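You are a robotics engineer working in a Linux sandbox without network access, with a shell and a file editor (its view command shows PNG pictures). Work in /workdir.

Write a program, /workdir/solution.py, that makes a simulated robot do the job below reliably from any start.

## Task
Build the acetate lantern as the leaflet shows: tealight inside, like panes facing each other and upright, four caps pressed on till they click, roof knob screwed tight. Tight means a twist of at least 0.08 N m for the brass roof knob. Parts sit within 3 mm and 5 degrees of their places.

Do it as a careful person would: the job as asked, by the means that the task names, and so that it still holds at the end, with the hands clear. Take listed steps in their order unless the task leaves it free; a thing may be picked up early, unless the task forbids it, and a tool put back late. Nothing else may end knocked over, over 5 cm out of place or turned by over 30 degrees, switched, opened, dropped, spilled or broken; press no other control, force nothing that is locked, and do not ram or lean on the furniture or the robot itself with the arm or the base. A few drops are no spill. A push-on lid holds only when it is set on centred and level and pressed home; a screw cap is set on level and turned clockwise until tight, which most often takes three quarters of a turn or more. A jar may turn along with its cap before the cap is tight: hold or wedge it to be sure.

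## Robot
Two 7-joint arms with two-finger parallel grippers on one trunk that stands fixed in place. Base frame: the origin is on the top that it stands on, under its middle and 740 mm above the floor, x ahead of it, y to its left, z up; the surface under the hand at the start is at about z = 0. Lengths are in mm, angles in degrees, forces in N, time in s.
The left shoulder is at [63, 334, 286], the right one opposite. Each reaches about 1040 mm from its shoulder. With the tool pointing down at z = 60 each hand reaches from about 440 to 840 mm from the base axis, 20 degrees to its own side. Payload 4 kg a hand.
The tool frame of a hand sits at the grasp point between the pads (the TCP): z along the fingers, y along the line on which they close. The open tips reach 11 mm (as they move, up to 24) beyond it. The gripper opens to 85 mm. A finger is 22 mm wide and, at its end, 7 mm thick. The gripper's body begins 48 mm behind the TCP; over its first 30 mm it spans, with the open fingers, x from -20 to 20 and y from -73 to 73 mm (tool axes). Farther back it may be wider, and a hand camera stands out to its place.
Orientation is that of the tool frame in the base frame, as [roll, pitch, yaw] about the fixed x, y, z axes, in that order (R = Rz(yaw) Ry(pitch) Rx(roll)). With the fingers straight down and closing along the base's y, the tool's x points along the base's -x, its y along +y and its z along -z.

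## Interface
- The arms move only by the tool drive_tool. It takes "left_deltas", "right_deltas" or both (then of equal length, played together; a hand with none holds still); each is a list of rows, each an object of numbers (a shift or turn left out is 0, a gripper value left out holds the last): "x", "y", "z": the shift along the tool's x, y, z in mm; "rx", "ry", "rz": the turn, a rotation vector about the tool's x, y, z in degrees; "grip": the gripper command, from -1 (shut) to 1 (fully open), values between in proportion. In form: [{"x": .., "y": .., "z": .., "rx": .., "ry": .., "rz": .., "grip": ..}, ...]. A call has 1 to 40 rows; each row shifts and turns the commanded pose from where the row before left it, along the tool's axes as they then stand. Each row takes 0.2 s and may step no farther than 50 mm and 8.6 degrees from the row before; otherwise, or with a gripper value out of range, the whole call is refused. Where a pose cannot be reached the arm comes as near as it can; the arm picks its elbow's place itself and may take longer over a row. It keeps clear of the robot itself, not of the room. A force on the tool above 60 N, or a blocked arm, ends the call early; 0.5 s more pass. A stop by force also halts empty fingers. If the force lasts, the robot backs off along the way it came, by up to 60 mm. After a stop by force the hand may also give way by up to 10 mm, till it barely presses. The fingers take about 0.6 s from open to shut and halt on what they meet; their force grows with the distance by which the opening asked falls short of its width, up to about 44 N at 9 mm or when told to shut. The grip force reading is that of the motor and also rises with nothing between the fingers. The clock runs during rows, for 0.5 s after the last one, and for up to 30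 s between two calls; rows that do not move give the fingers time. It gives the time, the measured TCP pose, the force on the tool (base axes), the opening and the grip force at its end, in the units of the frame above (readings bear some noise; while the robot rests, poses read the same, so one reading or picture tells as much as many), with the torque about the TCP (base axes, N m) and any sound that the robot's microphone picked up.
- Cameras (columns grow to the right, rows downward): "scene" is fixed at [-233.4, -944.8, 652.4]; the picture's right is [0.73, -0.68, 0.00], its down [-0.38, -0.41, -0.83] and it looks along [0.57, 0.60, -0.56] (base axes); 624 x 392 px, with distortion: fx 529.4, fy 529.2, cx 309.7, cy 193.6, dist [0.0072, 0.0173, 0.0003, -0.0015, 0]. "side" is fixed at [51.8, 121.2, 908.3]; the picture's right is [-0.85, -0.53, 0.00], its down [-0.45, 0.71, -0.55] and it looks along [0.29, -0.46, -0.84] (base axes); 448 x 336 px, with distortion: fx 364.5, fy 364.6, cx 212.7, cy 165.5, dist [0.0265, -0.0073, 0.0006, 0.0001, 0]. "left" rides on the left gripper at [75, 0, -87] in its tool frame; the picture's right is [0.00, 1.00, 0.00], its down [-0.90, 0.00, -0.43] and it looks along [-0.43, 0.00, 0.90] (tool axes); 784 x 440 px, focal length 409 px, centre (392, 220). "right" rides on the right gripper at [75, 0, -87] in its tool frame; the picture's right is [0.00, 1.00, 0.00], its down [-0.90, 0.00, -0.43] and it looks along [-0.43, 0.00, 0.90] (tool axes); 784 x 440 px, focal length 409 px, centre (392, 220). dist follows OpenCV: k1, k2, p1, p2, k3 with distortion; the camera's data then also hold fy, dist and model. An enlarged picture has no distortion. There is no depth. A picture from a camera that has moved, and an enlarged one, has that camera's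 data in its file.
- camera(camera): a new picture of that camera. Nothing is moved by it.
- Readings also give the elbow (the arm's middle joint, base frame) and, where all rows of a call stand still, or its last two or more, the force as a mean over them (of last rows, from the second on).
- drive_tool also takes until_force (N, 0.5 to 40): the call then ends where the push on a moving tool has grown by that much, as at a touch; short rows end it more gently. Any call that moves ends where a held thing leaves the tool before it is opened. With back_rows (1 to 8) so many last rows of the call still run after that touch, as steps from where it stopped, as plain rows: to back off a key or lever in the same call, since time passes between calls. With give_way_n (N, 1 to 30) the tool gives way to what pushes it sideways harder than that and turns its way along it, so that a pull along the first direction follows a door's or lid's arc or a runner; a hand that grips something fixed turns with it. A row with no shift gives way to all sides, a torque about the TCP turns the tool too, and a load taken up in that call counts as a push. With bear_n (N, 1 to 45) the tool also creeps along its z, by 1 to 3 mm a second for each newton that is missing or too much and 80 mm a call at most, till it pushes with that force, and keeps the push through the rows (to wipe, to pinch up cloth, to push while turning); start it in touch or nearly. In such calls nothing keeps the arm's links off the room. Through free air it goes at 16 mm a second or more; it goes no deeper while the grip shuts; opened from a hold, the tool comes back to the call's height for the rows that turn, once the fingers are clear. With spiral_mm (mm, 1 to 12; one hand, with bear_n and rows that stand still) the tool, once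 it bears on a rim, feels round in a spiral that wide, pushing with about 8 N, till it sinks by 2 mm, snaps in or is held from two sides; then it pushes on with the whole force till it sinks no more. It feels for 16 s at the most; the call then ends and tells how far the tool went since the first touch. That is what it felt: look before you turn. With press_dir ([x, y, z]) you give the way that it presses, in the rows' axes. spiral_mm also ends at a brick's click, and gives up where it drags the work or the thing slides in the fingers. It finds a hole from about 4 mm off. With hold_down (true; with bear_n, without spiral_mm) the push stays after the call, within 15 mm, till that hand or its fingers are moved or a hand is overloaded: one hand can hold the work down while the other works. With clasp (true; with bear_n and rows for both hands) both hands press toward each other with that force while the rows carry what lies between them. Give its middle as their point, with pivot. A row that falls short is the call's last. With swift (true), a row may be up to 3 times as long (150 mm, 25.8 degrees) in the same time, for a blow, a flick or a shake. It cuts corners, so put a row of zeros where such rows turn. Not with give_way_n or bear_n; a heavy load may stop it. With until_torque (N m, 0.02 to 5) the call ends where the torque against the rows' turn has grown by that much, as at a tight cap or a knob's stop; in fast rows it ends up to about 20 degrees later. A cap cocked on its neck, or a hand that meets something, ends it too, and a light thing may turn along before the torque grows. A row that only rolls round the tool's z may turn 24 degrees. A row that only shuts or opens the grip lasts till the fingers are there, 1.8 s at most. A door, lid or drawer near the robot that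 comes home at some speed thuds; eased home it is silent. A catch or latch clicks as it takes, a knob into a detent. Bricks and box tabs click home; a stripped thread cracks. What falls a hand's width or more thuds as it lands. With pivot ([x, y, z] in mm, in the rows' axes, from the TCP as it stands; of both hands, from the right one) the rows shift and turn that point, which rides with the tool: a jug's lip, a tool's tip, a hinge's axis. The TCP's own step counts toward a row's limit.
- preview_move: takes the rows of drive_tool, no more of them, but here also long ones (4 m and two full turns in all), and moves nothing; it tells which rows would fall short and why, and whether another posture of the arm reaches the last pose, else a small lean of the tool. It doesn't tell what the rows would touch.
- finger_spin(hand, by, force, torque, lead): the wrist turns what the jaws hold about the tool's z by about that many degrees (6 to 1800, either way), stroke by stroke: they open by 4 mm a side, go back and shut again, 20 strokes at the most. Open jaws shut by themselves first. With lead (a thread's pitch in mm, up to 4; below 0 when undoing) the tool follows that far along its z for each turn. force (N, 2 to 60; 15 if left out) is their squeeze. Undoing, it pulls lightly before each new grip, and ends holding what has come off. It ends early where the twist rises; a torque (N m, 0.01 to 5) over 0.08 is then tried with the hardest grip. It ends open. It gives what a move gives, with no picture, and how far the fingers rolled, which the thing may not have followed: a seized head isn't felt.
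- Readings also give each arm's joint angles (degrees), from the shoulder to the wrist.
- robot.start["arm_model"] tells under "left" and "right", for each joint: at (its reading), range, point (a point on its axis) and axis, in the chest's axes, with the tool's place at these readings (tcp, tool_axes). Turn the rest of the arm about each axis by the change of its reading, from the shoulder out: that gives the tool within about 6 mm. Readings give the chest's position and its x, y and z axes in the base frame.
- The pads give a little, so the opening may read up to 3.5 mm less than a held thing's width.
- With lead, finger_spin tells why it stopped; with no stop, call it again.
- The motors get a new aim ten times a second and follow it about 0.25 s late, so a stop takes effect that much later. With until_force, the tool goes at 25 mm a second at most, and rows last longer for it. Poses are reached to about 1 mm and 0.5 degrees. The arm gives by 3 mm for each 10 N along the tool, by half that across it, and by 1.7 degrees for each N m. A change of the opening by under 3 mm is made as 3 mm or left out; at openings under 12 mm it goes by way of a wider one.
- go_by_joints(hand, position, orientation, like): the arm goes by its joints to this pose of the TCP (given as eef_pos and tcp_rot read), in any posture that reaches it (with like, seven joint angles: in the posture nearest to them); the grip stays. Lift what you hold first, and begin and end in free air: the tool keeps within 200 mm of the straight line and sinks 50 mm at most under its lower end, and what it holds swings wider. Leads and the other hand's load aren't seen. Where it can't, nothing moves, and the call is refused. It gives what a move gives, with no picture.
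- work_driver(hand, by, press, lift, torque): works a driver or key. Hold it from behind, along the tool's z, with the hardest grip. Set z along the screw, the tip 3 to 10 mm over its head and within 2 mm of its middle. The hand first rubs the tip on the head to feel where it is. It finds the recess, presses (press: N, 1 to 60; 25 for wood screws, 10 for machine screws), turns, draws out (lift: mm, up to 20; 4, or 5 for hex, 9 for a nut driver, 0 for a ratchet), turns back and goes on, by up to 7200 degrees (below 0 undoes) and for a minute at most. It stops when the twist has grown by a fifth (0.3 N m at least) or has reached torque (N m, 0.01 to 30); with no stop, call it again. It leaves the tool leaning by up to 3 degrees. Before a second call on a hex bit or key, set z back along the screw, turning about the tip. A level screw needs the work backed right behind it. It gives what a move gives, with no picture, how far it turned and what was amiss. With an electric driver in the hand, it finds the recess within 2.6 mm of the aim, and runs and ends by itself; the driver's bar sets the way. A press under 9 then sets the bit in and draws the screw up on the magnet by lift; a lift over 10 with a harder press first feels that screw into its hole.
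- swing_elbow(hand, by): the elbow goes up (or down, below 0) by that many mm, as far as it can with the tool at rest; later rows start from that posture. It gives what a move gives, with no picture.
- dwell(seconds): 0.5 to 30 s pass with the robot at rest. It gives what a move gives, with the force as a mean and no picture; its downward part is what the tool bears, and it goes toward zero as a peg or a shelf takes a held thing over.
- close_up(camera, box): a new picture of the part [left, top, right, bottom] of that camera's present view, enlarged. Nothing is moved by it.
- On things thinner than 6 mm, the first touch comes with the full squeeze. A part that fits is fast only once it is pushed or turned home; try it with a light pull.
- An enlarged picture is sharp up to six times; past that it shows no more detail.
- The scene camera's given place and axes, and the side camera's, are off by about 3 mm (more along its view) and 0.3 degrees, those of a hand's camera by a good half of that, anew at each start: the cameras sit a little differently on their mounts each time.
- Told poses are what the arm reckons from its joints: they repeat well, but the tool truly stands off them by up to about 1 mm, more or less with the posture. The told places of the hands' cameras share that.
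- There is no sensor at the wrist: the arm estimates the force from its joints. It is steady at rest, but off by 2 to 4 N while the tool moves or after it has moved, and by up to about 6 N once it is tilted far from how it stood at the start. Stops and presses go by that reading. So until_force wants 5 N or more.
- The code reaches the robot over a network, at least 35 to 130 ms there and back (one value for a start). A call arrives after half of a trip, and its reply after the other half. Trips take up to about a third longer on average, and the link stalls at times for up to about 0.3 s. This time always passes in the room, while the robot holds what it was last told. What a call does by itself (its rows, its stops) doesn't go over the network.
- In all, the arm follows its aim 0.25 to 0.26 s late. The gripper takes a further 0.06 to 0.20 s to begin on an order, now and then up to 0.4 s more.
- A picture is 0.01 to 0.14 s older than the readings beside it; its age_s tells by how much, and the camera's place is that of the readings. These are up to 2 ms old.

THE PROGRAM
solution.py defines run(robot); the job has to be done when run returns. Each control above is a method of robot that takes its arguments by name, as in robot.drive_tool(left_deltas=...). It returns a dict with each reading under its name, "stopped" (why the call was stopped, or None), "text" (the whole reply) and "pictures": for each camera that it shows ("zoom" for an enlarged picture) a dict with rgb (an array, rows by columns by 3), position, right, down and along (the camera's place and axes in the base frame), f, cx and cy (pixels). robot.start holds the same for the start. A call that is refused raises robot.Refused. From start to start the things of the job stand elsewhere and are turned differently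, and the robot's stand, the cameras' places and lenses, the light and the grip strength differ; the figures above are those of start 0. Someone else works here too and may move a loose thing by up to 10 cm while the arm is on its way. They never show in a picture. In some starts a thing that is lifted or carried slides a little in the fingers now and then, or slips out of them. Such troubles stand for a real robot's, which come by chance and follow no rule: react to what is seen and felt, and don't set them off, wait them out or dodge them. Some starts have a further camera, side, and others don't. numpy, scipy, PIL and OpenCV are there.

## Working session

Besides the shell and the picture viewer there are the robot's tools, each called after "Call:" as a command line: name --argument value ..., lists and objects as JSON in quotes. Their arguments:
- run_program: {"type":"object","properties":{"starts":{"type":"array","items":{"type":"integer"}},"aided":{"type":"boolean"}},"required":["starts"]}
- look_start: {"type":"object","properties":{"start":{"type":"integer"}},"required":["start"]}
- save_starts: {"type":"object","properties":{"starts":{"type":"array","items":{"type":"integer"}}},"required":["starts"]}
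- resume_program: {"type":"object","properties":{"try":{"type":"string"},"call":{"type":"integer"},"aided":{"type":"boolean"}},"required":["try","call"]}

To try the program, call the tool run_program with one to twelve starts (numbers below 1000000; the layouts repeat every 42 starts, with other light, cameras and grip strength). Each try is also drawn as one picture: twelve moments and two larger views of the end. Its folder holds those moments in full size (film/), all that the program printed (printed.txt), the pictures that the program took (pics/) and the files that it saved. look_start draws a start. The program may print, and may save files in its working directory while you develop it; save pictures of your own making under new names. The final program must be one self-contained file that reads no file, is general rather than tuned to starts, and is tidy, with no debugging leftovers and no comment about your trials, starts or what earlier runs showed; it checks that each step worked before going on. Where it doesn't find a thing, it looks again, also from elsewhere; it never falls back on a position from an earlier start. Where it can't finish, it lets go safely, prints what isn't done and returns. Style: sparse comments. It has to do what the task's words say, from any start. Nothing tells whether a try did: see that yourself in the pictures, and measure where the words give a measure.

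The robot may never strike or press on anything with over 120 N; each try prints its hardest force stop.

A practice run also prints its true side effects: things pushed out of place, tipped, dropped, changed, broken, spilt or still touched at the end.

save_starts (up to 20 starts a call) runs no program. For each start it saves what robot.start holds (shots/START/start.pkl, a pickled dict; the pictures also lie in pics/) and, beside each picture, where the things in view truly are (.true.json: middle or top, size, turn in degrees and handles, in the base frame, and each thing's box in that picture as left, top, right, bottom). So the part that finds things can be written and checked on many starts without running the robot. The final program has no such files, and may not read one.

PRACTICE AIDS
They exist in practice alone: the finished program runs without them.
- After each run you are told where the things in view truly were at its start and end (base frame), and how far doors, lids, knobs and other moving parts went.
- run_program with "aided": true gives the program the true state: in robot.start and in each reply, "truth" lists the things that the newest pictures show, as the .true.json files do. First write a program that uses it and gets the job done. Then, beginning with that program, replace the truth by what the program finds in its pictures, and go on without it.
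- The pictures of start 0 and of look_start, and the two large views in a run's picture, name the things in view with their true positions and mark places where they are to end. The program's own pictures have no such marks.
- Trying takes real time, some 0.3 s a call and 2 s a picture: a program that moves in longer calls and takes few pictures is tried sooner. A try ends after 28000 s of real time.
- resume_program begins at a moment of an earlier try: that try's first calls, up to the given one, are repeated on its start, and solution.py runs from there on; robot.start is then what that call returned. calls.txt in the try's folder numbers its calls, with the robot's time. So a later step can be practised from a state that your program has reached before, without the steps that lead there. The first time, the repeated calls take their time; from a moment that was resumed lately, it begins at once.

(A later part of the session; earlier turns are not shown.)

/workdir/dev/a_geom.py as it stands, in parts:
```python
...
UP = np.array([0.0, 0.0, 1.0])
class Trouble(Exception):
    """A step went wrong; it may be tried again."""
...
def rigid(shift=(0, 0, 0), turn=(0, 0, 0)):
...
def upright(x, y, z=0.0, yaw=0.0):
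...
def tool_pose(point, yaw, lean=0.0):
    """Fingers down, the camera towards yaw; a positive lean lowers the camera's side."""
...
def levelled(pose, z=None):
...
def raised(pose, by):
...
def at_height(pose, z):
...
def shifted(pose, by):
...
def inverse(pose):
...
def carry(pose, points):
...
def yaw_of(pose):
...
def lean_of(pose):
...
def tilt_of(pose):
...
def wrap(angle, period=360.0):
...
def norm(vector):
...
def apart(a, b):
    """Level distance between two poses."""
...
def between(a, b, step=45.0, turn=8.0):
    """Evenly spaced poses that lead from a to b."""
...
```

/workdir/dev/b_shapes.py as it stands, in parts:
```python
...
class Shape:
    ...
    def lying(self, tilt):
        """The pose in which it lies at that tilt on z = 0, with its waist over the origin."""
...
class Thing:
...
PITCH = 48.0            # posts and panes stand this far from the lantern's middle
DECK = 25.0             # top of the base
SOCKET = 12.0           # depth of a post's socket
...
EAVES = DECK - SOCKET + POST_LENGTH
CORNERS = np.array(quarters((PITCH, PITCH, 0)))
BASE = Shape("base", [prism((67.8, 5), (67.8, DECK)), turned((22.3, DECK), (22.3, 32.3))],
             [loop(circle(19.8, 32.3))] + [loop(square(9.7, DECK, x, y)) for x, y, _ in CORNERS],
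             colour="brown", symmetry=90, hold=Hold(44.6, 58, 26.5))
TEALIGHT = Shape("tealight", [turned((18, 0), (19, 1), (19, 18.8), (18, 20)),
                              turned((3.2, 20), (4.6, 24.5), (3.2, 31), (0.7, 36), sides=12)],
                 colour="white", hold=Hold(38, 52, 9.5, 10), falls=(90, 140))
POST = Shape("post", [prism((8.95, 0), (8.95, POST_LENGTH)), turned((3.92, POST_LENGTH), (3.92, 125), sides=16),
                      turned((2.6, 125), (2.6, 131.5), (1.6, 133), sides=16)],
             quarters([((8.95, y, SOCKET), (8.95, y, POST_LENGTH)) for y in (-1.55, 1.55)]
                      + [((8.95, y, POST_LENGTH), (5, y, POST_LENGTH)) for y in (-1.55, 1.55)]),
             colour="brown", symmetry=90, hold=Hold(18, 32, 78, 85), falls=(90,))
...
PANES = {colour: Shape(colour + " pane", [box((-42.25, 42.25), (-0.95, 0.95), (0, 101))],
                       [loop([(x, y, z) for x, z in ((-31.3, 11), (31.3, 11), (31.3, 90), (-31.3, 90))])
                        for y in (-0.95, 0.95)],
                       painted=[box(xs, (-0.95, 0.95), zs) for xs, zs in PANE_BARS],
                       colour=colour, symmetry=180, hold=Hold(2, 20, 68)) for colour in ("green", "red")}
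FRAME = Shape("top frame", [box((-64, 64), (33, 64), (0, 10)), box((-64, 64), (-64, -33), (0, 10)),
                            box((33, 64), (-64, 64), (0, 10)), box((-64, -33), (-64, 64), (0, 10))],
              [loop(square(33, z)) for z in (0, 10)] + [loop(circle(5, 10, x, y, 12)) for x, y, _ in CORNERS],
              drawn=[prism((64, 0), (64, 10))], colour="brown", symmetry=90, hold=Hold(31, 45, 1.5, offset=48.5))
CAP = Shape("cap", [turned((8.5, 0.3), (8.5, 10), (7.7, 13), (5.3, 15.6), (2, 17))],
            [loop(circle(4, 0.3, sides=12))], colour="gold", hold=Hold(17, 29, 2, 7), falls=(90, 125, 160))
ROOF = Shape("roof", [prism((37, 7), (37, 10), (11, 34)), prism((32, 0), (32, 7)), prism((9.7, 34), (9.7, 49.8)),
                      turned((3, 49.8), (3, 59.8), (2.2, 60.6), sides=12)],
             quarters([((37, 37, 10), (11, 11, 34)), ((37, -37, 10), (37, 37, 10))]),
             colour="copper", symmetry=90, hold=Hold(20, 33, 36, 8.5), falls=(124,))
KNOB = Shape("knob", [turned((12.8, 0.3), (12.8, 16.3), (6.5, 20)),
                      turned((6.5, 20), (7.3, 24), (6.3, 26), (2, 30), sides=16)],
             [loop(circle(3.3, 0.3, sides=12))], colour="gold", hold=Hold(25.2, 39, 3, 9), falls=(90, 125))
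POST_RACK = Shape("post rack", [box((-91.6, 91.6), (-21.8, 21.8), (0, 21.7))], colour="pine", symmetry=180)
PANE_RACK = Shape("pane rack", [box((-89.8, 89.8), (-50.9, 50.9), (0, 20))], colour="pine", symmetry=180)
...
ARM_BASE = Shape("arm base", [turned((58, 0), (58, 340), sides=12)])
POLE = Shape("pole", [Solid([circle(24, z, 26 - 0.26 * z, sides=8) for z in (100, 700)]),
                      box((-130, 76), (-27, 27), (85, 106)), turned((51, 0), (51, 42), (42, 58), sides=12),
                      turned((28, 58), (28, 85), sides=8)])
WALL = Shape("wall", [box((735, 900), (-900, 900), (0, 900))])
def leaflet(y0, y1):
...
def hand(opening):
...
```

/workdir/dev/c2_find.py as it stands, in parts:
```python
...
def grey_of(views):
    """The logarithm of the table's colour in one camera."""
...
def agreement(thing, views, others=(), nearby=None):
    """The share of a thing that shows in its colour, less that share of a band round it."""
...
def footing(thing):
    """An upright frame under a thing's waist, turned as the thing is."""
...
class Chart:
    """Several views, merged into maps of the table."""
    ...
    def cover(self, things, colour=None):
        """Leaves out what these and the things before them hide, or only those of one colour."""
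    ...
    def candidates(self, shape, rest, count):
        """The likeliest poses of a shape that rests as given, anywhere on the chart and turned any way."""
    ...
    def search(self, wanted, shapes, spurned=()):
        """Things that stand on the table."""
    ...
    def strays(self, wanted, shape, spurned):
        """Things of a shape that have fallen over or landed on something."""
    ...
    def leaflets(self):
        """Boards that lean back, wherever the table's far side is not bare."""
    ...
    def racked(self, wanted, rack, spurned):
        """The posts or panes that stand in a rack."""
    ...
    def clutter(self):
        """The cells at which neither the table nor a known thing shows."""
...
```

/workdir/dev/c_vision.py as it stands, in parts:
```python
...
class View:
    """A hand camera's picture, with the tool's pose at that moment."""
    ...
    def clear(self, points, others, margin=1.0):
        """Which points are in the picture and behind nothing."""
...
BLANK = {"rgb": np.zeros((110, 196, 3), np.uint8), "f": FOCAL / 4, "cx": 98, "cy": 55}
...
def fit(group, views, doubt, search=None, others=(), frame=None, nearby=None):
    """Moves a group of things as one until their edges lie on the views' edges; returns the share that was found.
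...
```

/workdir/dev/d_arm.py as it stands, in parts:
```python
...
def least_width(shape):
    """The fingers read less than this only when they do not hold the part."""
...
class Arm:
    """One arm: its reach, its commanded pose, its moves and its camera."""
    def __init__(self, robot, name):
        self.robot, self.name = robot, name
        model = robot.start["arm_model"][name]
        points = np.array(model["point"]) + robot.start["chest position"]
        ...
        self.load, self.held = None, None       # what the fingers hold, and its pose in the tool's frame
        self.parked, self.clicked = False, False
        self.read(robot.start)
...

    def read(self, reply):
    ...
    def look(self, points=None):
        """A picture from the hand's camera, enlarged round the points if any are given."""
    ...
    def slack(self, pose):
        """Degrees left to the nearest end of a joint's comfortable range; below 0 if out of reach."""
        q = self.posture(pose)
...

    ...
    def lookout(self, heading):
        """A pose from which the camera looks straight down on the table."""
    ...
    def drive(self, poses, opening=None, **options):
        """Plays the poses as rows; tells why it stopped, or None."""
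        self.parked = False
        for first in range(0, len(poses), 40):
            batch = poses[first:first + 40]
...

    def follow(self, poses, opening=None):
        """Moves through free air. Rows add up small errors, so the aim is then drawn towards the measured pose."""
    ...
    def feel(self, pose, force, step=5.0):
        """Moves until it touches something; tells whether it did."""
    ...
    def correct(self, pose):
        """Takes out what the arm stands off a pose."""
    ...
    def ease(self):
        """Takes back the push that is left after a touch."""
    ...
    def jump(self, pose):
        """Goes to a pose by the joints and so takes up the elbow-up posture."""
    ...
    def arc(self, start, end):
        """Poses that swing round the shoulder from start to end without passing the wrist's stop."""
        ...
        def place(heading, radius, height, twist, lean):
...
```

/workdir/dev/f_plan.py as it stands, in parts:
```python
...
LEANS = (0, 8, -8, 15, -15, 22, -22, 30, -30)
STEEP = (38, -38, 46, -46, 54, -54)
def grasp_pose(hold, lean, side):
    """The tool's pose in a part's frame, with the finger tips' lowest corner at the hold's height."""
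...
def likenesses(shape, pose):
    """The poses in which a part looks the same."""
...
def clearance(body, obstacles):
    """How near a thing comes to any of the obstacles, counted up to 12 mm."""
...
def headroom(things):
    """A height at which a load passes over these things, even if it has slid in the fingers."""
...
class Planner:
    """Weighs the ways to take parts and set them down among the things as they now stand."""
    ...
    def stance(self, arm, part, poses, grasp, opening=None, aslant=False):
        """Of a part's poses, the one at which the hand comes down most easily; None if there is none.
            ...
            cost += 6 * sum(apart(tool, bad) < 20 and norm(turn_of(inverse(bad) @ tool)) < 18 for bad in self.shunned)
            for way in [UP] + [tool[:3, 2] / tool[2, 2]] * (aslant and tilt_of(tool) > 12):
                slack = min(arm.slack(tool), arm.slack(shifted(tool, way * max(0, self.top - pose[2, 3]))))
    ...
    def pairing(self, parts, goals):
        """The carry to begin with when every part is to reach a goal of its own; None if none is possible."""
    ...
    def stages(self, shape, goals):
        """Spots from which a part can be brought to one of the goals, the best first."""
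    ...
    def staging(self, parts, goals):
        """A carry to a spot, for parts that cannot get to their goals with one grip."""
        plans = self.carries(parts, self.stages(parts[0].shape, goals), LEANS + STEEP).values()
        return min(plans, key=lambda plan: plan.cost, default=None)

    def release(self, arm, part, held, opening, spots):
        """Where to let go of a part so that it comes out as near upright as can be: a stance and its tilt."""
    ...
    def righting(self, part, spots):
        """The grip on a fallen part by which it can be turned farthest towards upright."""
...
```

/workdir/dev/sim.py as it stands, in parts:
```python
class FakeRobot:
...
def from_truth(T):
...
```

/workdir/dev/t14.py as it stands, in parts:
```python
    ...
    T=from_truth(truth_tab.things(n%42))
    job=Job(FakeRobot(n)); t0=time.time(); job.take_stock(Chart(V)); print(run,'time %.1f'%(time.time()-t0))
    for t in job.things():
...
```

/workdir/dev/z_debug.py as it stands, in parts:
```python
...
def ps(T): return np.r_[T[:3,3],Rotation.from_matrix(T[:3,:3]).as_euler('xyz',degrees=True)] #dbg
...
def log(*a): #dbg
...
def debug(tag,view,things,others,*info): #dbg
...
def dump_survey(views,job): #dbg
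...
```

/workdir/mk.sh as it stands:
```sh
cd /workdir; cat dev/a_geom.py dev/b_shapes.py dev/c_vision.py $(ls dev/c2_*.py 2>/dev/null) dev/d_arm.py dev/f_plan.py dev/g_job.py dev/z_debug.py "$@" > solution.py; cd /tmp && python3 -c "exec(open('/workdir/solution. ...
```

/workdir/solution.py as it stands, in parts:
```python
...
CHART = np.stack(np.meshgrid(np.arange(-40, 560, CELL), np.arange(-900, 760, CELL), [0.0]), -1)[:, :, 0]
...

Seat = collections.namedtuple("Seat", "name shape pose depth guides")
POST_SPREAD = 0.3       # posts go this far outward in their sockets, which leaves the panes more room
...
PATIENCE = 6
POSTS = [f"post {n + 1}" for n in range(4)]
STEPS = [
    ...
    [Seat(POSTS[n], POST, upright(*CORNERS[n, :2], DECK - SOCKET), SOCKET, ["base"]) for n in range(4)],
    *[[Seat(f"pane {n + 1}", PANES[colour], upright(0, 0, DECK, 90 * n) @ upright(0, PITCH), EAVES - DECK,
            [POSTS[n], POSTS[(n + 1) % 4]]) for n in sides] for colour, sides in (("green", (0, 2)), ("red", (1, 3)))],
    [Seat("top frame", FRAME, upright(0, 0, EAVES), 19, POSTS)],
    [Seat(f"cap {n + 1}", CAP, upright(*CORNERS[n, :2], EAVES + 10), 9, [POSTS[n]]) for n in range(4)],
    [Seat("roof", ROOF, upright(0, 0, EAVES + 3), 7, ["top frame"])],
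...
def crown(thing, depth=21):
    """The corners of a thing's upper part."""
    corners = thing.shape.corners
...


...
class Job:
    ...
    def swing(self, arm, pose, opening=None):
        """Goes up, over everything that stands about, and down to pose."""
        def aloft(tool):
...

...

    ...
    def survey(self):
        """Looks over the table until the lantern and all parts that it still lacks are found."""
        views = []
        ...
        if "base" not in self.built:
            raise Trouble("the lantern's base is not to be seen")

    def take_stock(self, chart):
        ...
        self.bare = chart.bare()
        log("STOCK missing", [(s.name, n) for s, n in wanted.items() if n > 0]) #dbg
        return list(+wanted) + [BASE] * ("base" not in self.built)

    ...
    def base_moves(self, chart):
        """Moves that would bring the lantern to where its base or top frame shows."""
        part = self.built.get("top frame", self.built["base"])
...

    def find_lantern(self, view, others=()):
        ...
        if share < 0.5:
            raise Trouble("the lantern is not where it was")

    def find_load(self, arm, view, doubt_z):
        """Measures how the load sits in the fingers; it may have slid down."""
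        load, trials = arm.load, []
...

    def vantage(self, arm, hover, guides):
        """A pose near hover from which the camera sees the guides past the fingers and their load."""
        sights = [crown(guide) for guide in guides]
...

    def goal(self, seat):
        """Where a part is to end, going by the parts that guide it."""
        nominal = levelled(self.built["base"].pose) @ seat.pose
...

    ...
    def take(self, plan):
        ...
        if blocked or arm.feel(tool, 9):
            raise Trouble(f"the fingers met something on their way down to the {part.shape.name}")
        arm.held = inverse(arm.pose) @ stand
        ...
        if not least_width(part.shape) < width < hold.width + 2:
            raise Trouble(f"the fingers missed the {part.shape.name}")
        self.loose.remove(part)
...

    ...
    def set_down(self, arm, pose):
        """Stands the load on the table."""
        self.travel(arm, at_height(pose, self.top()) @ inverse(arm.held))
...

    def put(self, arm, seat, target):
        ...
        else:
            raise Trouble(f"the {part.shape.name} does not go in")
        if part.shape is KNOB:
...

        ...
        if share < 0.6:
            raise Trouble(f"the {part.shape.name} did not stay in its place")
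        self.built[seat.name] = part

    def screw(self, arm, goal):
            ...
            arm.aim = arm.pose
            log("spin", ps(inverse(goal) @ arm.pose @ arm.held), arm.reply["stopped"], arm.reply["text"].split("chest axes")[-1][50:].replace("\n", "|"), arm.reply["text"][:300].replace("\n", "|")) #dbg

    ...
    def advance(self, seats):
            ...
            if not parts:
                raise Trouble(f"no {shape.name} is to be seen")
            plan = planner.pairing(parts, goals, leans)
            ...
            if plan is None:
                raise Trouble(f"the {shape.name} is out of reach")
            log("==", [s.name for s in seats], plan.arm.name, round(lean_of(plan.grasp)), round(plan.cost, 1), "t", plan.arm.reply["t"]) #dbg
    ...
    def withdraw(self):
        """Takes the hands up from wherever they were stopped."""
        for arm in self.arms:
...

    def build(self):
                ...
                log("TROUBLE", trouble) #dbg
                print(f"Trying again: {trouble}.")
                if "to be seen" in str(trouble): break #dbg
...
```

```bash
cd /workdir && grep -v cand runs/023_start16/log.txt | grep -A22 "== \['top frame" | cut -c1-200; for s in 1 15; do grep -v cand runs/023_start$s/log.txt | grep -A16 "== \['top frame" | cut -c1-200 | grep -v guide; done
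```

```text
== ['top frame'] left 0 3.90 t 480.80
  64 take top frame 0.86 0.94 [0.41 0.46 -1.39 -0.00 -0.00 0.06]
grip 30.80 err [-0.10 -0.05 0.15 -0.40 0.30 -0.00] [-0.80 -2.00 -0.40] t 498.20
  65 lantern base 0.92 [0.25 -0.51 -0.53 0.00 -0.00 -0.28]
  66 guide post 0.00 [-0.00 0.00 0.00 0.00 0.00 -0.00]
  67 guide post 0.00 [0.00 0.00 0.00 -0.00 0.00 0.00]
  68 guide post 0.88 [0.04 0.11 -0.00 -0.04 0.08 -0.51]
  69 guide post 0.92 [0.04 0.15 0.00 0.02 -0.13 -0.44]
  70 load top frame 0.84 [0.14 0.07 -2.26 -0.02 0.08 0.04] [0.84 0.78 0.78] t 509.20
  71 near post 0.98 [0.86 1.16 0.00 -0.00 0.00 -0.01]
sight [0.83 1.57 24.63 0.18 -0.02 0.04]
poise [-0.60 0.17 21.63 0.18 -0.02 0.04] [0.30 -1.30 0.90]
enter False [-0.17 0.31 13.83 0.18 -0.02 0.04] [0.70 -2.00 0.30]
seat True [0.59 0.46 0.41 0.28 -0.32 0.04] [0.40 -0.40 -1.80]
  72 lantern base 0.66 [-0.17 0.69 0.63 0.00 -0.00 -0.09]
  73 check top frame 0.63 0.61 [0.70 0.30 -0.19 -0.01 0.01 0.16]
== ['cap 4'] left -8 7.30 t 518.80
== ['top frame'] left 0 3.90 t 379.20
  63 take top frame 0.99 0.95 [0.25 0.16 -1.09 0.00 0.00 0.00]
grip 31.20 err [0.52 -0.38 -0.25 0.00 0.10 -0.33] [0.90 0.90 1.00] t 394.60
  64 lantern base 0.89 [-0.25 -0.69 0.06 0.00 0.00 0.48]
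  69 load top frame 0.98 [-0.24 -0.11 -2.04 0.04 0.03 -0.05] [0.98] t 403.70
  70 near post 0.75 [0.11 -0.32 0.00 0.00 0.00 -0.33]
sight [0.19 -0.30 24.29 0.14 -0.07 0.37]
poise [0.09 -0.01 21.46 -0.06 -0.07 -0.03] [-0.10 1.00 -1.60]
enter False [-0.03 -0.20 13.16 -0.06 -0.07 -0.03] [1.10 1.60 -1.10]
seat True [0.47 0.40 -0.63 0.04 0.03 -0.03] [0.50 1.10 -0.40]
  71 lantern base 0.82 [0.42 0.44 -0.34 0.00 0.00 -0.26]
  72 check top frame 0.95 0.96 [0.98 0.19 -0.13 0.03 0.01 0.29]
== ['cap 4'] right 15 9.30 t 235.60
== ['top frame'] left 0 4.40 t 476.10
  66 take top frame 0.97 0.93 [-1.12 0.04 -1.63 0.00 0.00 -0.05]
grip 30.70 err [-0.09 0.43 0.05 -0.10 0.10 0.11] [0.20 3.00 0.10] t 493.20
  67 lantern base 0.94 [-0.01 0.17 -0.20 -0.00 -0.00 -0.02]
  72 load top frame 0.91 [0.79 -0.15 -1.12 0.04 -0.08 -0.05] [0.91] t 504.20
  73 near post 0.77 [-0.20 -0.34 -0.00 -0.00 -0.00 0.01]
sight [0.43 -0.25 26.09 0.14 -0.38 -0.18]
poise [0.63 -0.26 21.89 0.14 -0.38 -0.18] [-0.80 2.20 -1.40]
enter False [0.52 -0.28 14.80 -0.36 0.12 -0.18] [0.50 2.30 -1.70]
seat True [0.58 0.56 0.72 -0.26 0.02 -0.18] [0.30 2.70 1.60]
  74 lantern base 0.92 [0.02 -0.07 0.50 -0.00 -0.00 0.17]
  75 check top frame 0.98 0.96 [0.48 -0.04 -0.16 0.03 -0.01 -0.21]
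== ['cap 2'] left 15 8.50 t 513.90
```

```bash
cd /workdir && cp dev/g_job.py dev/g_job_old.txt && cat > dev/g_job.py <<'EOF'


# ---------------------------------------------------------------- the job

Seat = collections.namedtuple("Seat", "name shape pose depth guides")
POST_SPREAD = 0.3       # posts go this far outward in their sockets, which leaves the panes more room
RETRIES = [(0, 0), (0, 0), (0.8, 0), (-0.8, 0), (0, 0.7), (0, -0.7), (1.5, 0), (-1.5, 0)]
PATIENCE = 8
POSTS = [f"post {n + 1}" for n in range(4)]
STEPS = [
    [Seat("tealight", TEALIGHT, upright(0, 0, DECK), 8, ["base"])],
    [Seat(POSTS[n], POST, upright(*CORNERS[n, :2], DECK - SOCKET), SOCKET, ["base"]) for n in range(4)],
    *[[Seat(f"pane {n + 1}", PANES[colour], upright(0, 0, DECK, 90 * n) @ upright(0, PITCH), EAVES - DECK,
            [POSTS[n], POSTS[(n + 1) % 4]]) for n in sides] for colour, sides in (("green", (0, 2)), ("red", (1, 3)))],
    [Seat("top frame", FRAME, upright(0, 0, EAVES), 19, POSTS)],
    [Seat(f"cap {n + 1}", CAP, upright(*CORNERS[n, :2], EAVES + 10), 9, [POSTS[n]]) for n in range(4)],
    [Seat("roof", ROOF, upright(0, 0, EAVES + 3), 7, ["top frame"])],
    [Seat("knob", KNOB, upright(0, 0, EAVES + 53), 11, ["roof"])],
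]


def crown(thing, depth=21):
    """The corners of a thing's upper part."""
    corners = thing.shape.corners
    return carry(thing.pose, corners[corners[:, 2] > thing.shape.height - depth])


def around(points, margin):
    return np.vstack([points + margin * np.array(way) for way in ((1, 0, 0), (-1, 0, 0), (0, 1, 0), (0, -1, 0))])


class Job:
    def __init__(self, robot):
        self.robot = robot
        self.arms = [Arm(robot, name) for name in ("left", "right")]
        self.fixed = [Thing(ARM_BASE, upright(*arm.shoulder[:2])) for arm in self.arms] + [Thing(POLE, np.eye(4))]
        self.backdrop, self.clutter = [], None
        self.loose, self.built = [], {}
        self.spurned, self.shunned = [], []     # finds that were not borne out, and tool poses that failed

    def things(self, *but):
        return [thing for thing in self.loose + list(self.built.values()) if thing not in but]

    def top(self):
        return headroom(self.things())

    def planner(self):
        return Planner(self.arms, self.fixed + self.backdrop + self.things(), self.clutter, self.shunned)

    def open_seats(self):
        return [seats for step in STEPS if (seats := [seat for seat in step if seat.name not in self.built])]

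    # ------------------------------------------------------------ moving about

    def travel(self, arm, pose, opening=None):
        for other in self.arms:
            if other is not arm and not other.parked:
                self.park(other)
        self.swing(arm, pose, opening)

    def swing(self, arm, pose, opening=None):
        """Goes up, over everything that stands about, and down to pose."""
        def aloft(tool):
            points = carry(tool, hand(2).corners)
            if arm.load:
                points = np.vstack([points, carry(tool @ arm.held, arm.load.shape.corners)])
            return raised(tool, max(0.0, self.top() - points[:, 2].min()))

        start, end = aloft(arm.aim), aloft(pose)
        poses = (between(arm.aim, start) + [start]) * bool(start[2, 3] > arm.aim[2, 3] + 1)
        poses += arm.arc(start, end)
        poses += ([end] + between(end, pose)) * bool(end[2, 3] > pose[2, 3] + 1)
        arm.follow(poses, None if arm.load else opening)

    def park(self, arm):
        self.swing(arm, arm.lookout(60 * arm.outward), 85)
        arm.parked = True

    def unfold(self):
        for arm in self.arms:
            arm.move(at_height(arm.aim, 380))
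        for arm in self.arms[::-1]:
            arm.jump(arm.lookout(-60))
        self.arms[1].parked = True

    def withdraw(self):
        """Takes the hands up from wherever they were stopped."""
        for arm in self.arms:
            arm.read(self.robot.dwell(seconds=0.5))
            arm.aim = arm.pose
            if not arm.parked:
                if not arm.load:
                    arm.grip(min(85, max(arm.width + 8, arm.opening)))
                arm.drive(between(arm.aim, raised(arm.aim, max(20, self.top() + 40 - arm.aim[2, 3])), 15))

    # ------------------------------------------------------------ looking over the table

    def survey(self):
        """Looks over the table until the lantern and all parts that it still lacks are found."""
        views = []
        for headings in ((-60, -20, 20, 60), (40, 0, -40, -85)):
            for arm in self.arms:
                fresh = []
                for heading in headings:
                    self.travel(arm, arm.lookout(heading), 85)
                    arm.parked = heading == 60 * arm.outward
                    fresh.append(arm.look())
                if arm.grey is None:
                    arm.grey = grey_of(fresh)
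                for view in fresh:
                    view.grey = arm.grey
                views += fresh
            dump_survey(views, self) #dbg
            if self.take_stock(Chart(views), len(views) > 8):
                break
        if "base" not in self.built:
            raise Trouble("the lantern's base is not to be seen")

    def take_stock(self, chart, thorough):
        """Finds the lantern and the loose parts; tells whether all are there."""
        wanted = collections.Counter(seat.shape for seats in self.open_seats() for seat in seats)
        wanted.subtract(arm.load.shape for arm in self.arms if arm.load)
        chart.cover(self.fixed)
        self.backdrop = [Thing(WALL, np.eye(4)), *chart.leaflets()]
        self.find_base(chart)
        racks = chart.search(collections.Counter([PANE_RACK]), [PANE_RACK])
        racks += chart.search(collections.Counter([POST_RACK]), [POST_RACK])
        self.loose = racks + [part for rack in racks for part in chart.racked(wanted, rack, self.spurned)]
        self.loose += chart.search(wanted, [FRAME, ROOF, POST], self.spurned)
        self.loose += chart.search(wanted, [TEALIGHT, CAP, KNOB], self.spurned)
        self.clutter = chart.clutter()
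        for shape in list(+wanted) * thorough:
            self.loose += chart.strays(wanted, shape, self.spurned)
        log("STOCK missing", [(s.name, n) for s, n in wanted.items() if n > 0], [(t.shape.name, ps(t.pose).round()) for t in self.loose if t.fallen]) #dbg
        return "base" in self.built and not +wanted

    def find_base(self, chart):
        if not self.built:
            for base in chart.search(collections.Counter([BASE]), [BASE]):
                self.built["base"] = base
            return
        lantern = list(self.built.values())
        known = [thing.pose for thing in lantern]
        best = None
        for move in [np.eye(4)] + self.base_moves(chart):
            for thing, pose in zip(lantern, known):
                thing.pose = move @ pose
            share = fit(lantern, chart.views, (6, 6, 0, 0, 0, 4), {0: 8, 1: 8, 5: 5}, chart.known)
            log("   lantern", ps(lantern[0].pose), share) #dbg
            if best is None or share > best[0] + 0.03:
                best = share, [thing.pose for thing in lantern]
        for thing, pose in zip(lantern, best[1]):
            thing.pose = pose
        chart.cover(lantern)

    def base_moves(self, chart):
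        """Moves that would bring the lantern to where its base or top frame shows."""
        part = self.built.get("top frame", self.built["base"])
        was = levelled(part.pose)
        return [pose @ inverse(was) for thing in chart.candidates(part.shape, upright(0, 0, was[2, 3]), 3)
                for pose in likenesses(part.shape, thing.pose)
                if apart(pose, was) < 160 and abs(wrap(yaw_of(pose) - yaw_of(was))) < 70]

    # ------------------------------------------------------------ looking closely

    def find_part(self, part, view):
        """Measures a loose part, which may lean in its rack or lie otherwise than was thought."""
        shape, others = part.shape, self.things(part)

        def trial(pose, turn, tilt=0.0):
            part.pose = pose
            share = fit([part], [view], (4, 4, 0.5, tilt, 0, max(turn, 3 * bool(shape.symmetry))),
                        {0: 7, 1: 7, 5: turn} if turn else {0: 7, 1: 7}, others, raised(footing(part), 7))
            colour = agreement(part, [view], others)
            return share + 0.3 * colour - 0.05 * part.fallen, share, colour, part.pose

        before, stand = part.pose, footing(part)
        if shape in PANES.values():
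            trials = [trial(before @ rigid((0, 0, 7), (tilt, 0, 0)) @ upright(0, 0, -7), 0, 0.7) for tilt in (-2, -1, 0, 1, 2)]
        else:
            trials = [trial(before, 12 * part.fallen)]
        if shape.falls and (part.fallen or trials[0][1] < 0.85):
            turns = range(0, 360, 24) if shape is not POST else [0] * part.fallen
            trials += [trial(stand @ upright(0, 0, 0, yaw) @ shape.lying(tilt), 12) for tilt in shape.falls for yaw in turns]
            trials += [trial(stand, 0)]
        _, share, colour, part.pose = max(trials, key=lambda entry: entry[0])
        debug("take", view, [part], others, share, colour, ps(inverse(before) @ part.pose), np.sort([t[0] for t in trials])[::-1][:5]) #dbg
        if share < 0.7 or colour < 0.2:
            self.spurned.append(Thing(shape, before))
            raise Trouble(f"the {shape.name} is not where it was")

    def find_lantern(self, view, others=()):
        group = list(self.built.values())
        before = group[0].pose.copy() #dbg
        share = fit(group, [view], (4, 4, 0.3, 0, 0, 2), {0: 5, 1: 5}, [*self.things(), *others])
        debug("lantern", view, group, [*self.things(), *others], share, ps(inverse(before) @ group[0].pose)) #dbg
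        if share < 0.5:
            raise Trouble("the lantern is not where it was")

    def find_guides(self, arm, guides):
        """Measures the lantern, and in it each of the parts that will guide the next."""
        view = arm.look(around(np.vstack([crown(guide) for guide in guides]), 25))
        self.find_lantern(view)
        for guide in guides:
            if guide.shape is not BASE:
                before = guide.pose.copy() #dbg
                share = fit([guide], [view], (0.6, 0.6, 0, 0.2, 0.2, 1), None, self.things(), raised(guide.pose, guide.shape.height - 15))
                debug("guide", view, [guide], self.things(), share, ps(inverse(before) @ guide.pose)) #dbg

    def find_load(self, arm, view, doubt_z):
        """Measures how the load sits in the fingers; it may have slid down."""
        load, trials = arm.load, []
        grip = rigid((0, load.shape.hold.offset, load.shape.hold.tips + 10))
        for drop in np.arange(0, min(25, load.shape.height - load.shape.hold.tips), 3.0):
            load.pose = raised(view.tool @ arm.held, -drop)
            share = fit([load], [view], (1, 0.3, 1.5 if drop else doubt_z, 0.1, 0.3, 0.2 * bool(load.shape.symmetry)),
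                        {0: 2, 1: 1, 2: 2 * bool(drop)}, self.things(), load.pose @ grip, nearby=1)
            trials.append((share - 0.06 * bool(drop), load.pose))
            if trials[0][0] > 0.87:
                break
        share, load.pose = max(trials, key=lambda trial: trial[0])
        debug("load", view, [load], self.things(), share, ps(inverse(view.tool @ arm.held) @ load.pose), np.array([t[0] for t in trials]), "t", arm.reply["t"]) #dbg
        arm.held = inverse(view.tool) @ load.pose
        view.nearby[1].pose = load.pose

    def vantage(self, arm, hover, guides):
        """A pose near hover from which the camera sees the guides past the fingers and their load."""
        sights = [crown(guide) for guide in guides]
        opening = round(arm.width) if arm.load else 85
        best = None
        for ahead, aside, up in itertools.product((0, 35, 70), (0, 40, -40, 85, -85, 130, -130), (0, 45)):
            tool = shifted(hover, carry(upright(0, 0, 0, yaw_of(hover)), (ahead, aside, up)))
            if arm.slack(tool) < 0 or clearance(Thing(hand(opening), tool), self.fixed + self.backdrop) < 5:
                continue
            view = View(BLANK, tool, arm.mount, opening, load=arm.load and Thing(arm.load.shape, tool @ arm.held))
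            seen = [min(0.75, view.clear(points, view.nearby, 3).mean()) for points in sights]
            merit = min(seen) + np.mean(seen) - norm(np.array([ahead, aside, up])) / 250
            if best is None or merit > best[0]:
                best = merit, tool
        return best[1] if best else hover

    def goal(self, seat):
        """Where a part is to end, going by the parts that guide it."""
        nominal = levelled(self.built["base"].pose, 0) @ seat.pose
        if seat.guides == ["base"]:
            return nominal
        places = np.array([carry(self.built[name].pose, (0, 0, self.built[name].shape.height - 15))
                           for name in seat.guides])
        if len(places) == 1:
            yaw = wrap(yaw_of(self.built[seat.guides[0]].pose) - yaw_of(nominal), 90)
        else:
            spokes = carry(inverse(nominal), places) - carry(inverse(nominal), places.mean(0))
            yaw = np.mean(wrap(np.degrees(np.arctan2(spokes[:, 1], spokes[:, 0])), 45))
        return upright(*places.mean(0)[:2], nominal[2, 3], yaw_of(nominal) + yaw)
EOF
grep -n "levelled(self.built" dev/g_job_old.txt
```

```text
193:        nominal = levelled(self.built["base"].pose) @ seat.pose
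```

```bash
cd /workdir && sed -i 's/levelled(self.built\["base"\].pose, 0) @ seat.pose/levelled(self.built["base"].pose) @ seat.pose/' dev/g_job.py && cat >> dev/g_job.py <<'EOF'

    # ------------------------------------------------------------ handling parts

    def take(self, plan):
        """Picks a part up; tells False, without touching it, if it lies otherwise than planned."""
        arm, part, hold, (_, stand, way) = plan.arm, plan.part, plan.hold, plan.source
        if not part.fallen:
            part.pose = stand
        expected, tool = part.pose, stand @ plan.grasp
        self.travel(arm, shifted(tool, way * max(60, self.top() + 20 - tool[2, 3])), hold.opening)
        self.find_part(part, arm.look(around(part.corners, 14 + 10 * part.fallen)))
        if part.pose[:3, 2] @ expected[:3, 2] < 0.97:
            return False
        stand = at_height(footing(part) @ inverse(footing(Thing(part.shape, expected))) @ stand, stand[2, 3])
        tool = stand @ plan.grasp
        self.shunned.append(tool)
        arm.move(shifted(tool, way * (arm.aim[2, 3] - tool[2, 3])))
        poised = shifted(tool, way * (part.corners[:, 2].max() - stand[2, 3] - hold.tips + 12))
        blocked = arm.feel(poised, 9)
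        if not blocked:
            arm.correct(poised)
        if blocked or arm.feel(tool, 9):
            raise Trouble(f"the fingers met something on their way down to the {part.shape.name}")
        arm.held = inverse(arm.pose) @ (part.pose if part.fallen else stand)
        arm.held[1, 3] = plan.grasp[1, 3]
        width = arm.grip(0)
        log("grip", width, "err", ps(inverse(tool) @ arm.pose), arm.force, "t", arm.reply["t"]) #dbg
        if not least_width(part.shape) < width < hold.width + 2:
            raise Trouble(f"the fingers missed the {part.shape.name}")
        self.shunned.pop()
        self.loose.remove(part)
        arm.load = part
        arm.move(shifted(arm.aim, way * 22), step=8)
        if way is not UP:
            arm.move(shifted(arm.aim, way * max(0, self.top() - part.place[2])))
        return True

    def let_go(self, arm):
        part, arm.load = arm.load, None
        arm.grip(max(part.shape.hold.opening, arm.width + 12))
        arm.move(raised(arm.aim, max(70, self.top() + 20 - arm.aim[2, 3])))
        return part

    def set_down(self, arm, pose):
        """Stands the load on the table."""
        self.travel(arm, raised(pose, self.top()) @ inverse(arm.held))
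        self.find_load(arm, arm.look(around(arm.load.corners, 25)), 0.7)
        if not arm.feel(raised(pose, 10) @ inverse(arm.held), 6):
            arm.feel(raised(pose, -5) @ inverse(arm.held), 6, 1.3)
        arm.ease()
        part = self.let_go(arm)
        part.pose = at_height(footing(part), 0)
        self.loose.append(part)

    def put(self, arm, seat, target):
        """Brings the load into its seat and makes it fast."""
        part, guides = arm.load, [self.built[name] for name in seat.guides]
        likeness = inverse(self.goal(seat)) @ target

        def tool(height, aside=(0, 0), turn=0.0):
            return self.goal(seat) @ likeness @ upright(*aside, height, turn) @ inverse(arm.held)

        def height():
            return part.place[2] - self.goal(seat)[2, 3]

        def off(): return ps(inverse(self.goal(seat) @ likeness) @ arm.pose @ arm.held) #dbg

        self.travel(arm, self.vantage(arm, at_height(target, self.top()) @ inverse(arm.held), guides))
        self.find_guides(arm, guides)
        above = at_height(tool(0), arm.aim[2, 3])
        arm.follow(between(arm.aim, above) + between(above, tool(min(height(), seat.depth + 25))))
        if arm.feel(tool(seat.depth + 8), 6, 3):
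            arm.move(raised(arm.aim, 6))

        outward = carry(inverse(self.goal(seat) @ likeness), self.built["base"].place)[:2] * -POST_SPREAD / PITCH
        doubt_z, arm.clicked = 0.7, False
        for aside in RETRIES:
            rim = carry(self.goal(seat), (0, 0, seat.depth))[None]
            view = arm.look(np.vstack([around(part.corners, 4), around(rim, 32)]))
            self.find_load(arm, view, doubt_z)
            before = guides[0].pose.copy() #dbg
            share = fit(guides, [view], (0.8, 0.8, 0, 0, 0, 0.1) if len(guides) < 4 else (0.1, 0.1, 0, 0, 0, 0), None, self.things())
            debug("near", view, guides, self.things(), share, ps(inverse(before) @ guides[0].pose)) #dbg
            log("sight", off()) #dbg
            if height() > seat.depth - 2.5:
                arm.move(tool(seat.depth + 3, aside), step=3)
                log("poise", off(), arm.force) #dbg
            touched = height() > seat.depth - 4 and arm.feel(tool(seat.depth - 5, aside), 6, 1.3)
            log("enter", touched, off(), arm.force) #dbg
            if part.shape is FRAME and not touched:
                # the pins have shoulders, and the side away from the fingers would rest on them unfelt
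                angles = np.linspace(0, 6 * np.pi, 30)
                touched = arm.drive([tool(11 - 0.4 * a, (np.cos(a), np.sin(a))) for a in angles], until_force=9)
                log("wiggle", touched, off(), arm.force) #dbg
            touched = touched or (height() > 9 and arm.feel(tool(4), 9))
            touched = touched or arm.feel(tool(-5, outward * (part.shape is POST)), 6, 1.3)
            log("seat", touched, off(), arm.force) #dbg
            if height() < (seat.depth - 3 if seat.depth < 10 else 4) or (part.shape is KNOB and height() < seat.depth + 2):
                break
            if abs(height() - seat.depth) < 4:
                arm.held, doubt_z = arm.held @ upright(0, 0, seat.depth - height()), 0.1
            arm.move(raised(arm.aim, 6))
        else:
            self.shunned.append(tool(0))
            raise Trouble(f"the {part.shape.name} does not go in")
        if part.shape is KNOB:
            self.screw(arm, self.goal(seat) @ likeness)
        elif part.shape is CAP:
            for force in (26, 34, 40):
                if not arm.clicked:
                    arm.feel(raised(arm.aim, -22), force, 2)
                    log("press", force, arm.clicked, off(), arm.force) #dbg
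                    arm.ease()
        arm.ease()
        self.let_go(arm)

        view = arm.look(around(np.vstack([part.corners, *map(crown, guides)]), 8))
        self.find_lantern(view, [part])
        part.pose = self.goal(seat) @ likeness
        share = fit([part], [view], (1.5, 1.5, 0.1, 0.05, 0.05, 2 * bool(part.shape.symmetry)), {0: 2, 1: 2}, self.things())
        debug("check", view, [part], self.things(), share, agreement(part, [view], self.things()), ps(inverse(self.goal(seat) @ likeness) @ part.pose)) #dbg
        if share < 0.6:
            raise Trouble(f"the {part.shape.name} did not stay in its place")
        self.built[seat.name] = part

    def screw(self, arm, goal):
        log("knob on", ps(inverse(goal) @ arm.pose @ arm.held), arm.force) #dbg
        for _ in range(2):
            arm.read(self.robot.finger_spin(hand=arm.name, by=1800, force=20, torque=0.15, lead=1.5))
            arm.aim = arm.pose
            log("spin", ps(inverse(goal) @ arm.pose @ arm.held), arm.reply["stopped"], arm.reply["text"].split("chest axes")[-1][50:].replace("\n", "|"), arm.reply["text"][:300].replace("\n", "|")) #dbg

    # ------------------------------------------------------------ the whole job

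    def choose(self, seats):
        """The next part to take for these seats, and how."""
        shape, goals, planner = seats[0].shape, [self.goal(seat) for seat in seats], self.planner()
        parts = [thing for thing in self.loose if thing.shape is shape]
        if not parts:
            raise Trouble(f"no {shape.name} is to be seen")
        fallen = [part for part in parts if part.fallen]
        if fallen:
            plan = planner.righting(fallen[0], planner.stages(shape, goals))
        else:
            plan = planner.pairing(parts, goals) or planner.staging(parts, goals)
        if plan is None:
            raise Trouble(f"the {shape.name} is out of reach")
        return plan

    def deliver(self, arm, seats):
        """Brings the load to the first seat that it can reach, or else to a spot where it can be gripped better."""
        part, planner, grasp = arm.load, self.planner(), inverse(arm.held)
        goals = [self.goal(seat) for seat in seats]
        for seat, goal in zip(seats, goals):
            if part.shape is not KNOB or tilt_of(grasp) < 5:
                if target := planner.stance(arm, part, likenesses(part.shape, goal), grasp):
                    return self.put(arm, seat, target.pose)
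        spots = planner.stages(part.shape, goals)
        target, tilt = planner.release(arm, part, arm.held, arm.width + 12, spots)
        if target is None:
            raise Trouble(f"there is no place for the {part.shape.name}")
        log("stage", ps(target.pose), tilt) #dbg
        return self.set_down(arm, target.pose)

    def advance(self, seats):
        arm = next((arm for arm in self.arms if arm.load), None)
        if arm is None:
            plan = self.choose(seats)
            arm = plan.arm
            log("==", seats[plan.goal or 0].name if plan.goal is not None else seats[0].shape.name, arm.name, round(lean_of(plan.grasp)), round(plan.cost, 1), plan.source.way, "t", arm.reply["t"]) #dbg
            if plan.goal is not None:
                seats = [seats[plan.goal]]
            if plan.part.shape is FRAME:
                self.survey_posts(arm, seats[0])
            if not self.take(plan):
                return
        self.deliver(arm, seats)

    def survey_posts(self, arm, seat):
        guides = [self.built[name] for name in seat.guides]
        offset = self.goal(seat)[:2, 3] - arm.shoulder[:2]
        hover = tool_pose((*self.goal(seat)[:2, 3], self.top() + 45), np.degrees(np.arctan2(offset[1], offset[0])))
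        self.travel(arm, self.vantage(arm, hover, guides), 85)
        self.find_guides(arm, guides)

    def build(self):
        self.unfold()
        for attempt in range(PATIENCE):
            try:
                if attempt:
                    self.withdraw()
                self.survey()
                for _ in range(60):
                    if self.open_seats():
                        self.advance(self.open_seats()[0])
                break
            except (Trouble, self.robot.Refused) as trouble:
                log("TROUBLE", trouble) #dbg
                print(f"Trying again: {trouble}.")
                if "to be seen" in str(trouble) or "out of reach" in str(trouble): break #dbg
        for arm in self.arms:
            self.park(arm)


def run(robot):
    Job(robot).build()
EOF
python3 - <<'EOF'
import re
p='/workdir/dev/d_arm.py'; s=open(p).read()
s=s.replace("self.parked, self.clicked = False, False","self.parked, self.clicked, self.opening = False, False, 85")
s=s.replace("""        self.parked = False
        for first""","""        self.parked, self.opening = False, self.opening if opening is None else opening
        for first""")
open(p,'w').write(s)
p='/workdir/dev/f_plan.py'; s=open(p).read()
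s=s.replace("""        return min(plans, key=lambda plan: plan.cost, default=None)

    def release""","""        return min((plan._replace(goal=None) for plan in plans), key=lambda plan: plan.cost, default=None)

    def release""")
open(p,'w').write(s)
EOF
cat > dev/t15.py <<'EOF'
# offline planning of whole jobs from the truth
for f in 'a_geom b_shapes c_vision c2_find d_arm f_plan g_job dbg sim'.split(): exec(open(f'/workdir/dev/{f}.py').read())
sys.path.append("."); import truth_tab, time
def log(*a): pass
def setup(n):
    job=Job(FakeRobot(n)); T=from_truth(truth_tab.things(n)); job.built['base']=next(t for t in T if t.shape is BASE); job.loose=[t for t in T if t.shape is not BASE]
    job.clutter=~((CHART[...,0]>20)&(CHART[...,0]<600)&(CHART[...,1]<420)&(CHART[...,1]>min(t.place[1] for t in T)-60))
    y=job.built['base'].place[1]
    job.backdrop=[Thing(WALL,np.eye(4)),leaflet(y-200,y+200)]
    return job
if __name__=='__main__':
  for n in map(int,sys.argv[1:]):
    job=setup(n); out=[]; t0=time.time()
    while job.open_seats():
        seats=job.open_seats()[0]; shape=seats[0].shape
        parts=[t for t in job.loose if t.shape is shape]
        if not parts: break
        goals=[job.goal(s) for s in seats]; P=job.planner(); plan=P.pairing(parts,goals)
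        if plan is None:
            if os.environ.get('WHY'):
                print(n,shape.name,'base',ps(job.built['base'].pose)[[0,1,5]].round(),'parts',[ps(p.pose)[[0,1,5]].round() for p in parts],'goals',[g[:2,3].round() for g in goals])
                for arm in job.arms:
                    for nm,poses in [('src',levelled(p.pose)) for p in parts]+[('tgt',g) for g in goals]:
                        print('  ',arm.name,nm,[l for l in LEANS+STEEP if P.stance(arm,parts[0],likenesses(shape,poses),grasp_pose(shape.hold,l,0),aslant=nm=='src')], 'slack',round(max(arm.slack(q@grasp_pose(shape.hold,l,0)) for q in likenesses(shape,poses) for l in LEANS)))
            pl=P.staging(parts,goals)
            out.append(f'{shape.name}:'+('STAGE' if pl else 'NONE')+str(parts[0].place[:2].round())); part,j=(pl.part if pl else parts[0]),0
        else:
            part,j=plan.part,plan.goal; out.append(f'{plan.arm.name[0]}{lean_of(plan.grasp):.0f}/{plan.cost:.0f}')
        part.pose=goals[j]; job.loose.remove(part); job.built[seats[j].name]=part
    print(n,'%.0fs'%(time.time()-t0),' '.join(o for o in out if ':' in o or not os.environ.get('BRIEF')),flush=True)
EOF
sh mk.sh; sed -i 's/job.take_stock(Chart(V))/job.take_stock(Chart(V),True)/' dev/t14.py; python3 dev/t14.py 021_start1 013_start9 | cut -c1-900; python3 dev/t15.py 0 3
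```

```text
STOCK missing [] []
021_start1 time 28.4
  pane rack [0.92 0.75] 1.7;  post rack [0.9  0.64] 0.3;  red pane [0.9  0.64] 1.6;  green pane [0.87 0.58] 1.3;  red pane [0.71 0.41] 1.4;  post [0.92 0.72] 0.7;  post [0.89 0.83] 0.7;  post [0.89 0.74] 0.5;  post [0.86 0.85] 0.8;  top frame [1.   0.98] 0.7;  roof [0.97 0.89] 0.6;  cap [1.   0.87] 0.4;  cap [1.   0.79] 0.1;  cap [1.   0.79] 0.5;  cap [0.95 0.85] 0.3;  knob [0.86 0.89] [338.49 254.59   0.  ];  tealight [0.8  0.74] 0.6;  green pane [0.79 0.49] 1.5;  base [0.99 0.84] 0.3;
STOCK missing [] []
013_start9 time 18.3
  pane rack [0.95 0.74] 1.8;  post rack [0.93 0.69] 1.0;  green pane [0.84 0.54] 1.3;  red pane [0.79 0.49] 2.0;  green pane [0.7 0.4] 2.4;  red pane [0.69 0.39] 1.9;  post [0.92 0.78] 0.9;  post [0.92 0.78] 0.9;  post [0.9 0.8] 1.2;  post [0.88 0.76] 0.7;  top frame [0.99 0.97] 0.8;  roof [0.94 0.92] 1.1;  cap [1.   0.88] 0.4;  cap [1.   0.87] 0.5;  cap [0.99 0.84] 1.0;  cap [0.96 0.84] 1.0;  knob [0.93 0.94] [492.37 134.17  -0.  ];  tealight [0.92 0.85] 0.5;  base [0.99 0.85] 0.6;Traceback (most recent call last):
  File "/workdir/dev/t15.py", line 18, in <module>
    goals=[job.goal(s) for s in seats]; P=job.planner(); plan=P.pairing(parts,goals)
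                                                              ~~~~~~~~~^^^^^^^^^^^^^
  File "<string>", line 131, in pairing
  File "<string>", line 118, in carries
  File "<string>", line 88, in stance
TypeError: can't multiply sequence by non-int of type 'numpy.bool'
```

```bash
cd /workdir && sed -i 's/\* (aslant and tilt_of(tool) > 12)/* bool(aslant and tilt_of(tool) > 12)/' dev/f_plan.py && sed -i 's/list(+wanted) \* thorough/list(+wanted) * thorough/' dev/g_job.py && (BRIEF=1 python3 dev/t15.py $(seq 0 20) > /tmp/a.txt 2>&1 & BRIEF=1 python3 dev/t15.py $(seq 21 41) > /tmp/b.txt 2>&1; wait); cat /tmp/a.txt /tmp/b.txt | tr '\n' '|'
```

```text
0 10s cap:STAGE[ 184. -334.]|1 12s |2 11s |3 13s post:NONE[387. 139.]|4 12s |5 11s |6 10s |7 6s |8 4s |9 10s |10 10s |11 5s |12 10s |13 10s |14 4s |15 7s |16 8s |17 0s |18 6s |19 10s |20 5s |21 9s |22 11s |23 11s |24 5s |25 11s |26 4s |27 10s |28 9s |29 13s |30 5s green pane:NONE[ 246. -530.]|31 5s |32 5s |33 5s green pane:NONE[ 311. -623.]|34 11s |35 10s |36 11s |37 4s |38 4s |39 10s |40 11s |41 12s |
```

```bash
cd /workdir && WHY=1 python3 dev/t15.py 3 30 33 2>&1 | cut -c1-260
```

```text
3 post base [132.  53.  91.] parts [array([387., 139., -95.])] goals [array([85.,  4.])]
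   left src [0, 8, -8, 15, -15, 22, -22, 30, -30, 38, -38, 46, 54] slack 43
   left tgt [] slack 38
   right src [0, 8, -8, 15, -15, 22, -22, 30, -30, 38, -38, 46, -46, 54, -54] slack 45
   right tgt [] slack 40
3 14s r8/6 l-0/5 r-0/4 r-0/4 post:NONE[387. 139.] r8/7 l-0/6 r-0/6 l-0/6 r-0/4 l-8/8 r8/7 l8/7 r-0/7 r-0/5
30 green pane base [ 253. -347.   80.] parts [array([ 246., -530.,  -90.])] goals [array([ 206., -339.])]
   left src [-38, 46, -46, 54, -54] slack -8
   left tgt [-8, -15, 22, -22, 30, -30] slack 37
   right src [0, 8, -8, 15, 22, 30, 38, 46, 54] slack 29
   right tgt [] slack -2
30 6s l-15/7 l-22/8 r15/7 l-15/7 l-8/5 r15/11 green pane:NONE[ 246. -530.] r22/9 r22/8 l-15/7 r30/12 r22/11 r8/9 r8/8 r15/7
33 green pane base [ 229. -418. -108.] parts [array([ 311., -623.,  -93.])] goals [array([ 183., -403.])]
   left src [] slack -90
   left tgt [22, -22, 30, -30] slack 32
   right src [0, 8, -8, 15, -15, 22, -22, 30, -30, 38, 46] slack 44
   right tgt [] slack 0
33 5s l-22/9 l-15/9 r22/8 r30/10 r15/7 r15/11 green pane:NONE[ 311. -623.] r22/9 r15/9 r15/8 r22/11 r8/9 r8/8 r30/13 r22/7
```

```bash
cd /workdir && python3 -c "
import cv2,numpy as np
ims=[cv2.imread(f'shots/{n}/pics/'+[f for f in __import__('os').listdir(f'shots/{n}/pics') if f.endswith('scene.png')][0]) for n in (3,30,33,17)]
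cv2.imwrite('/tmp/m.png',np.vstack([np.hstack(ims[:2]),np.hstack(ims[2:])]))"
```

```text
(no output)
```

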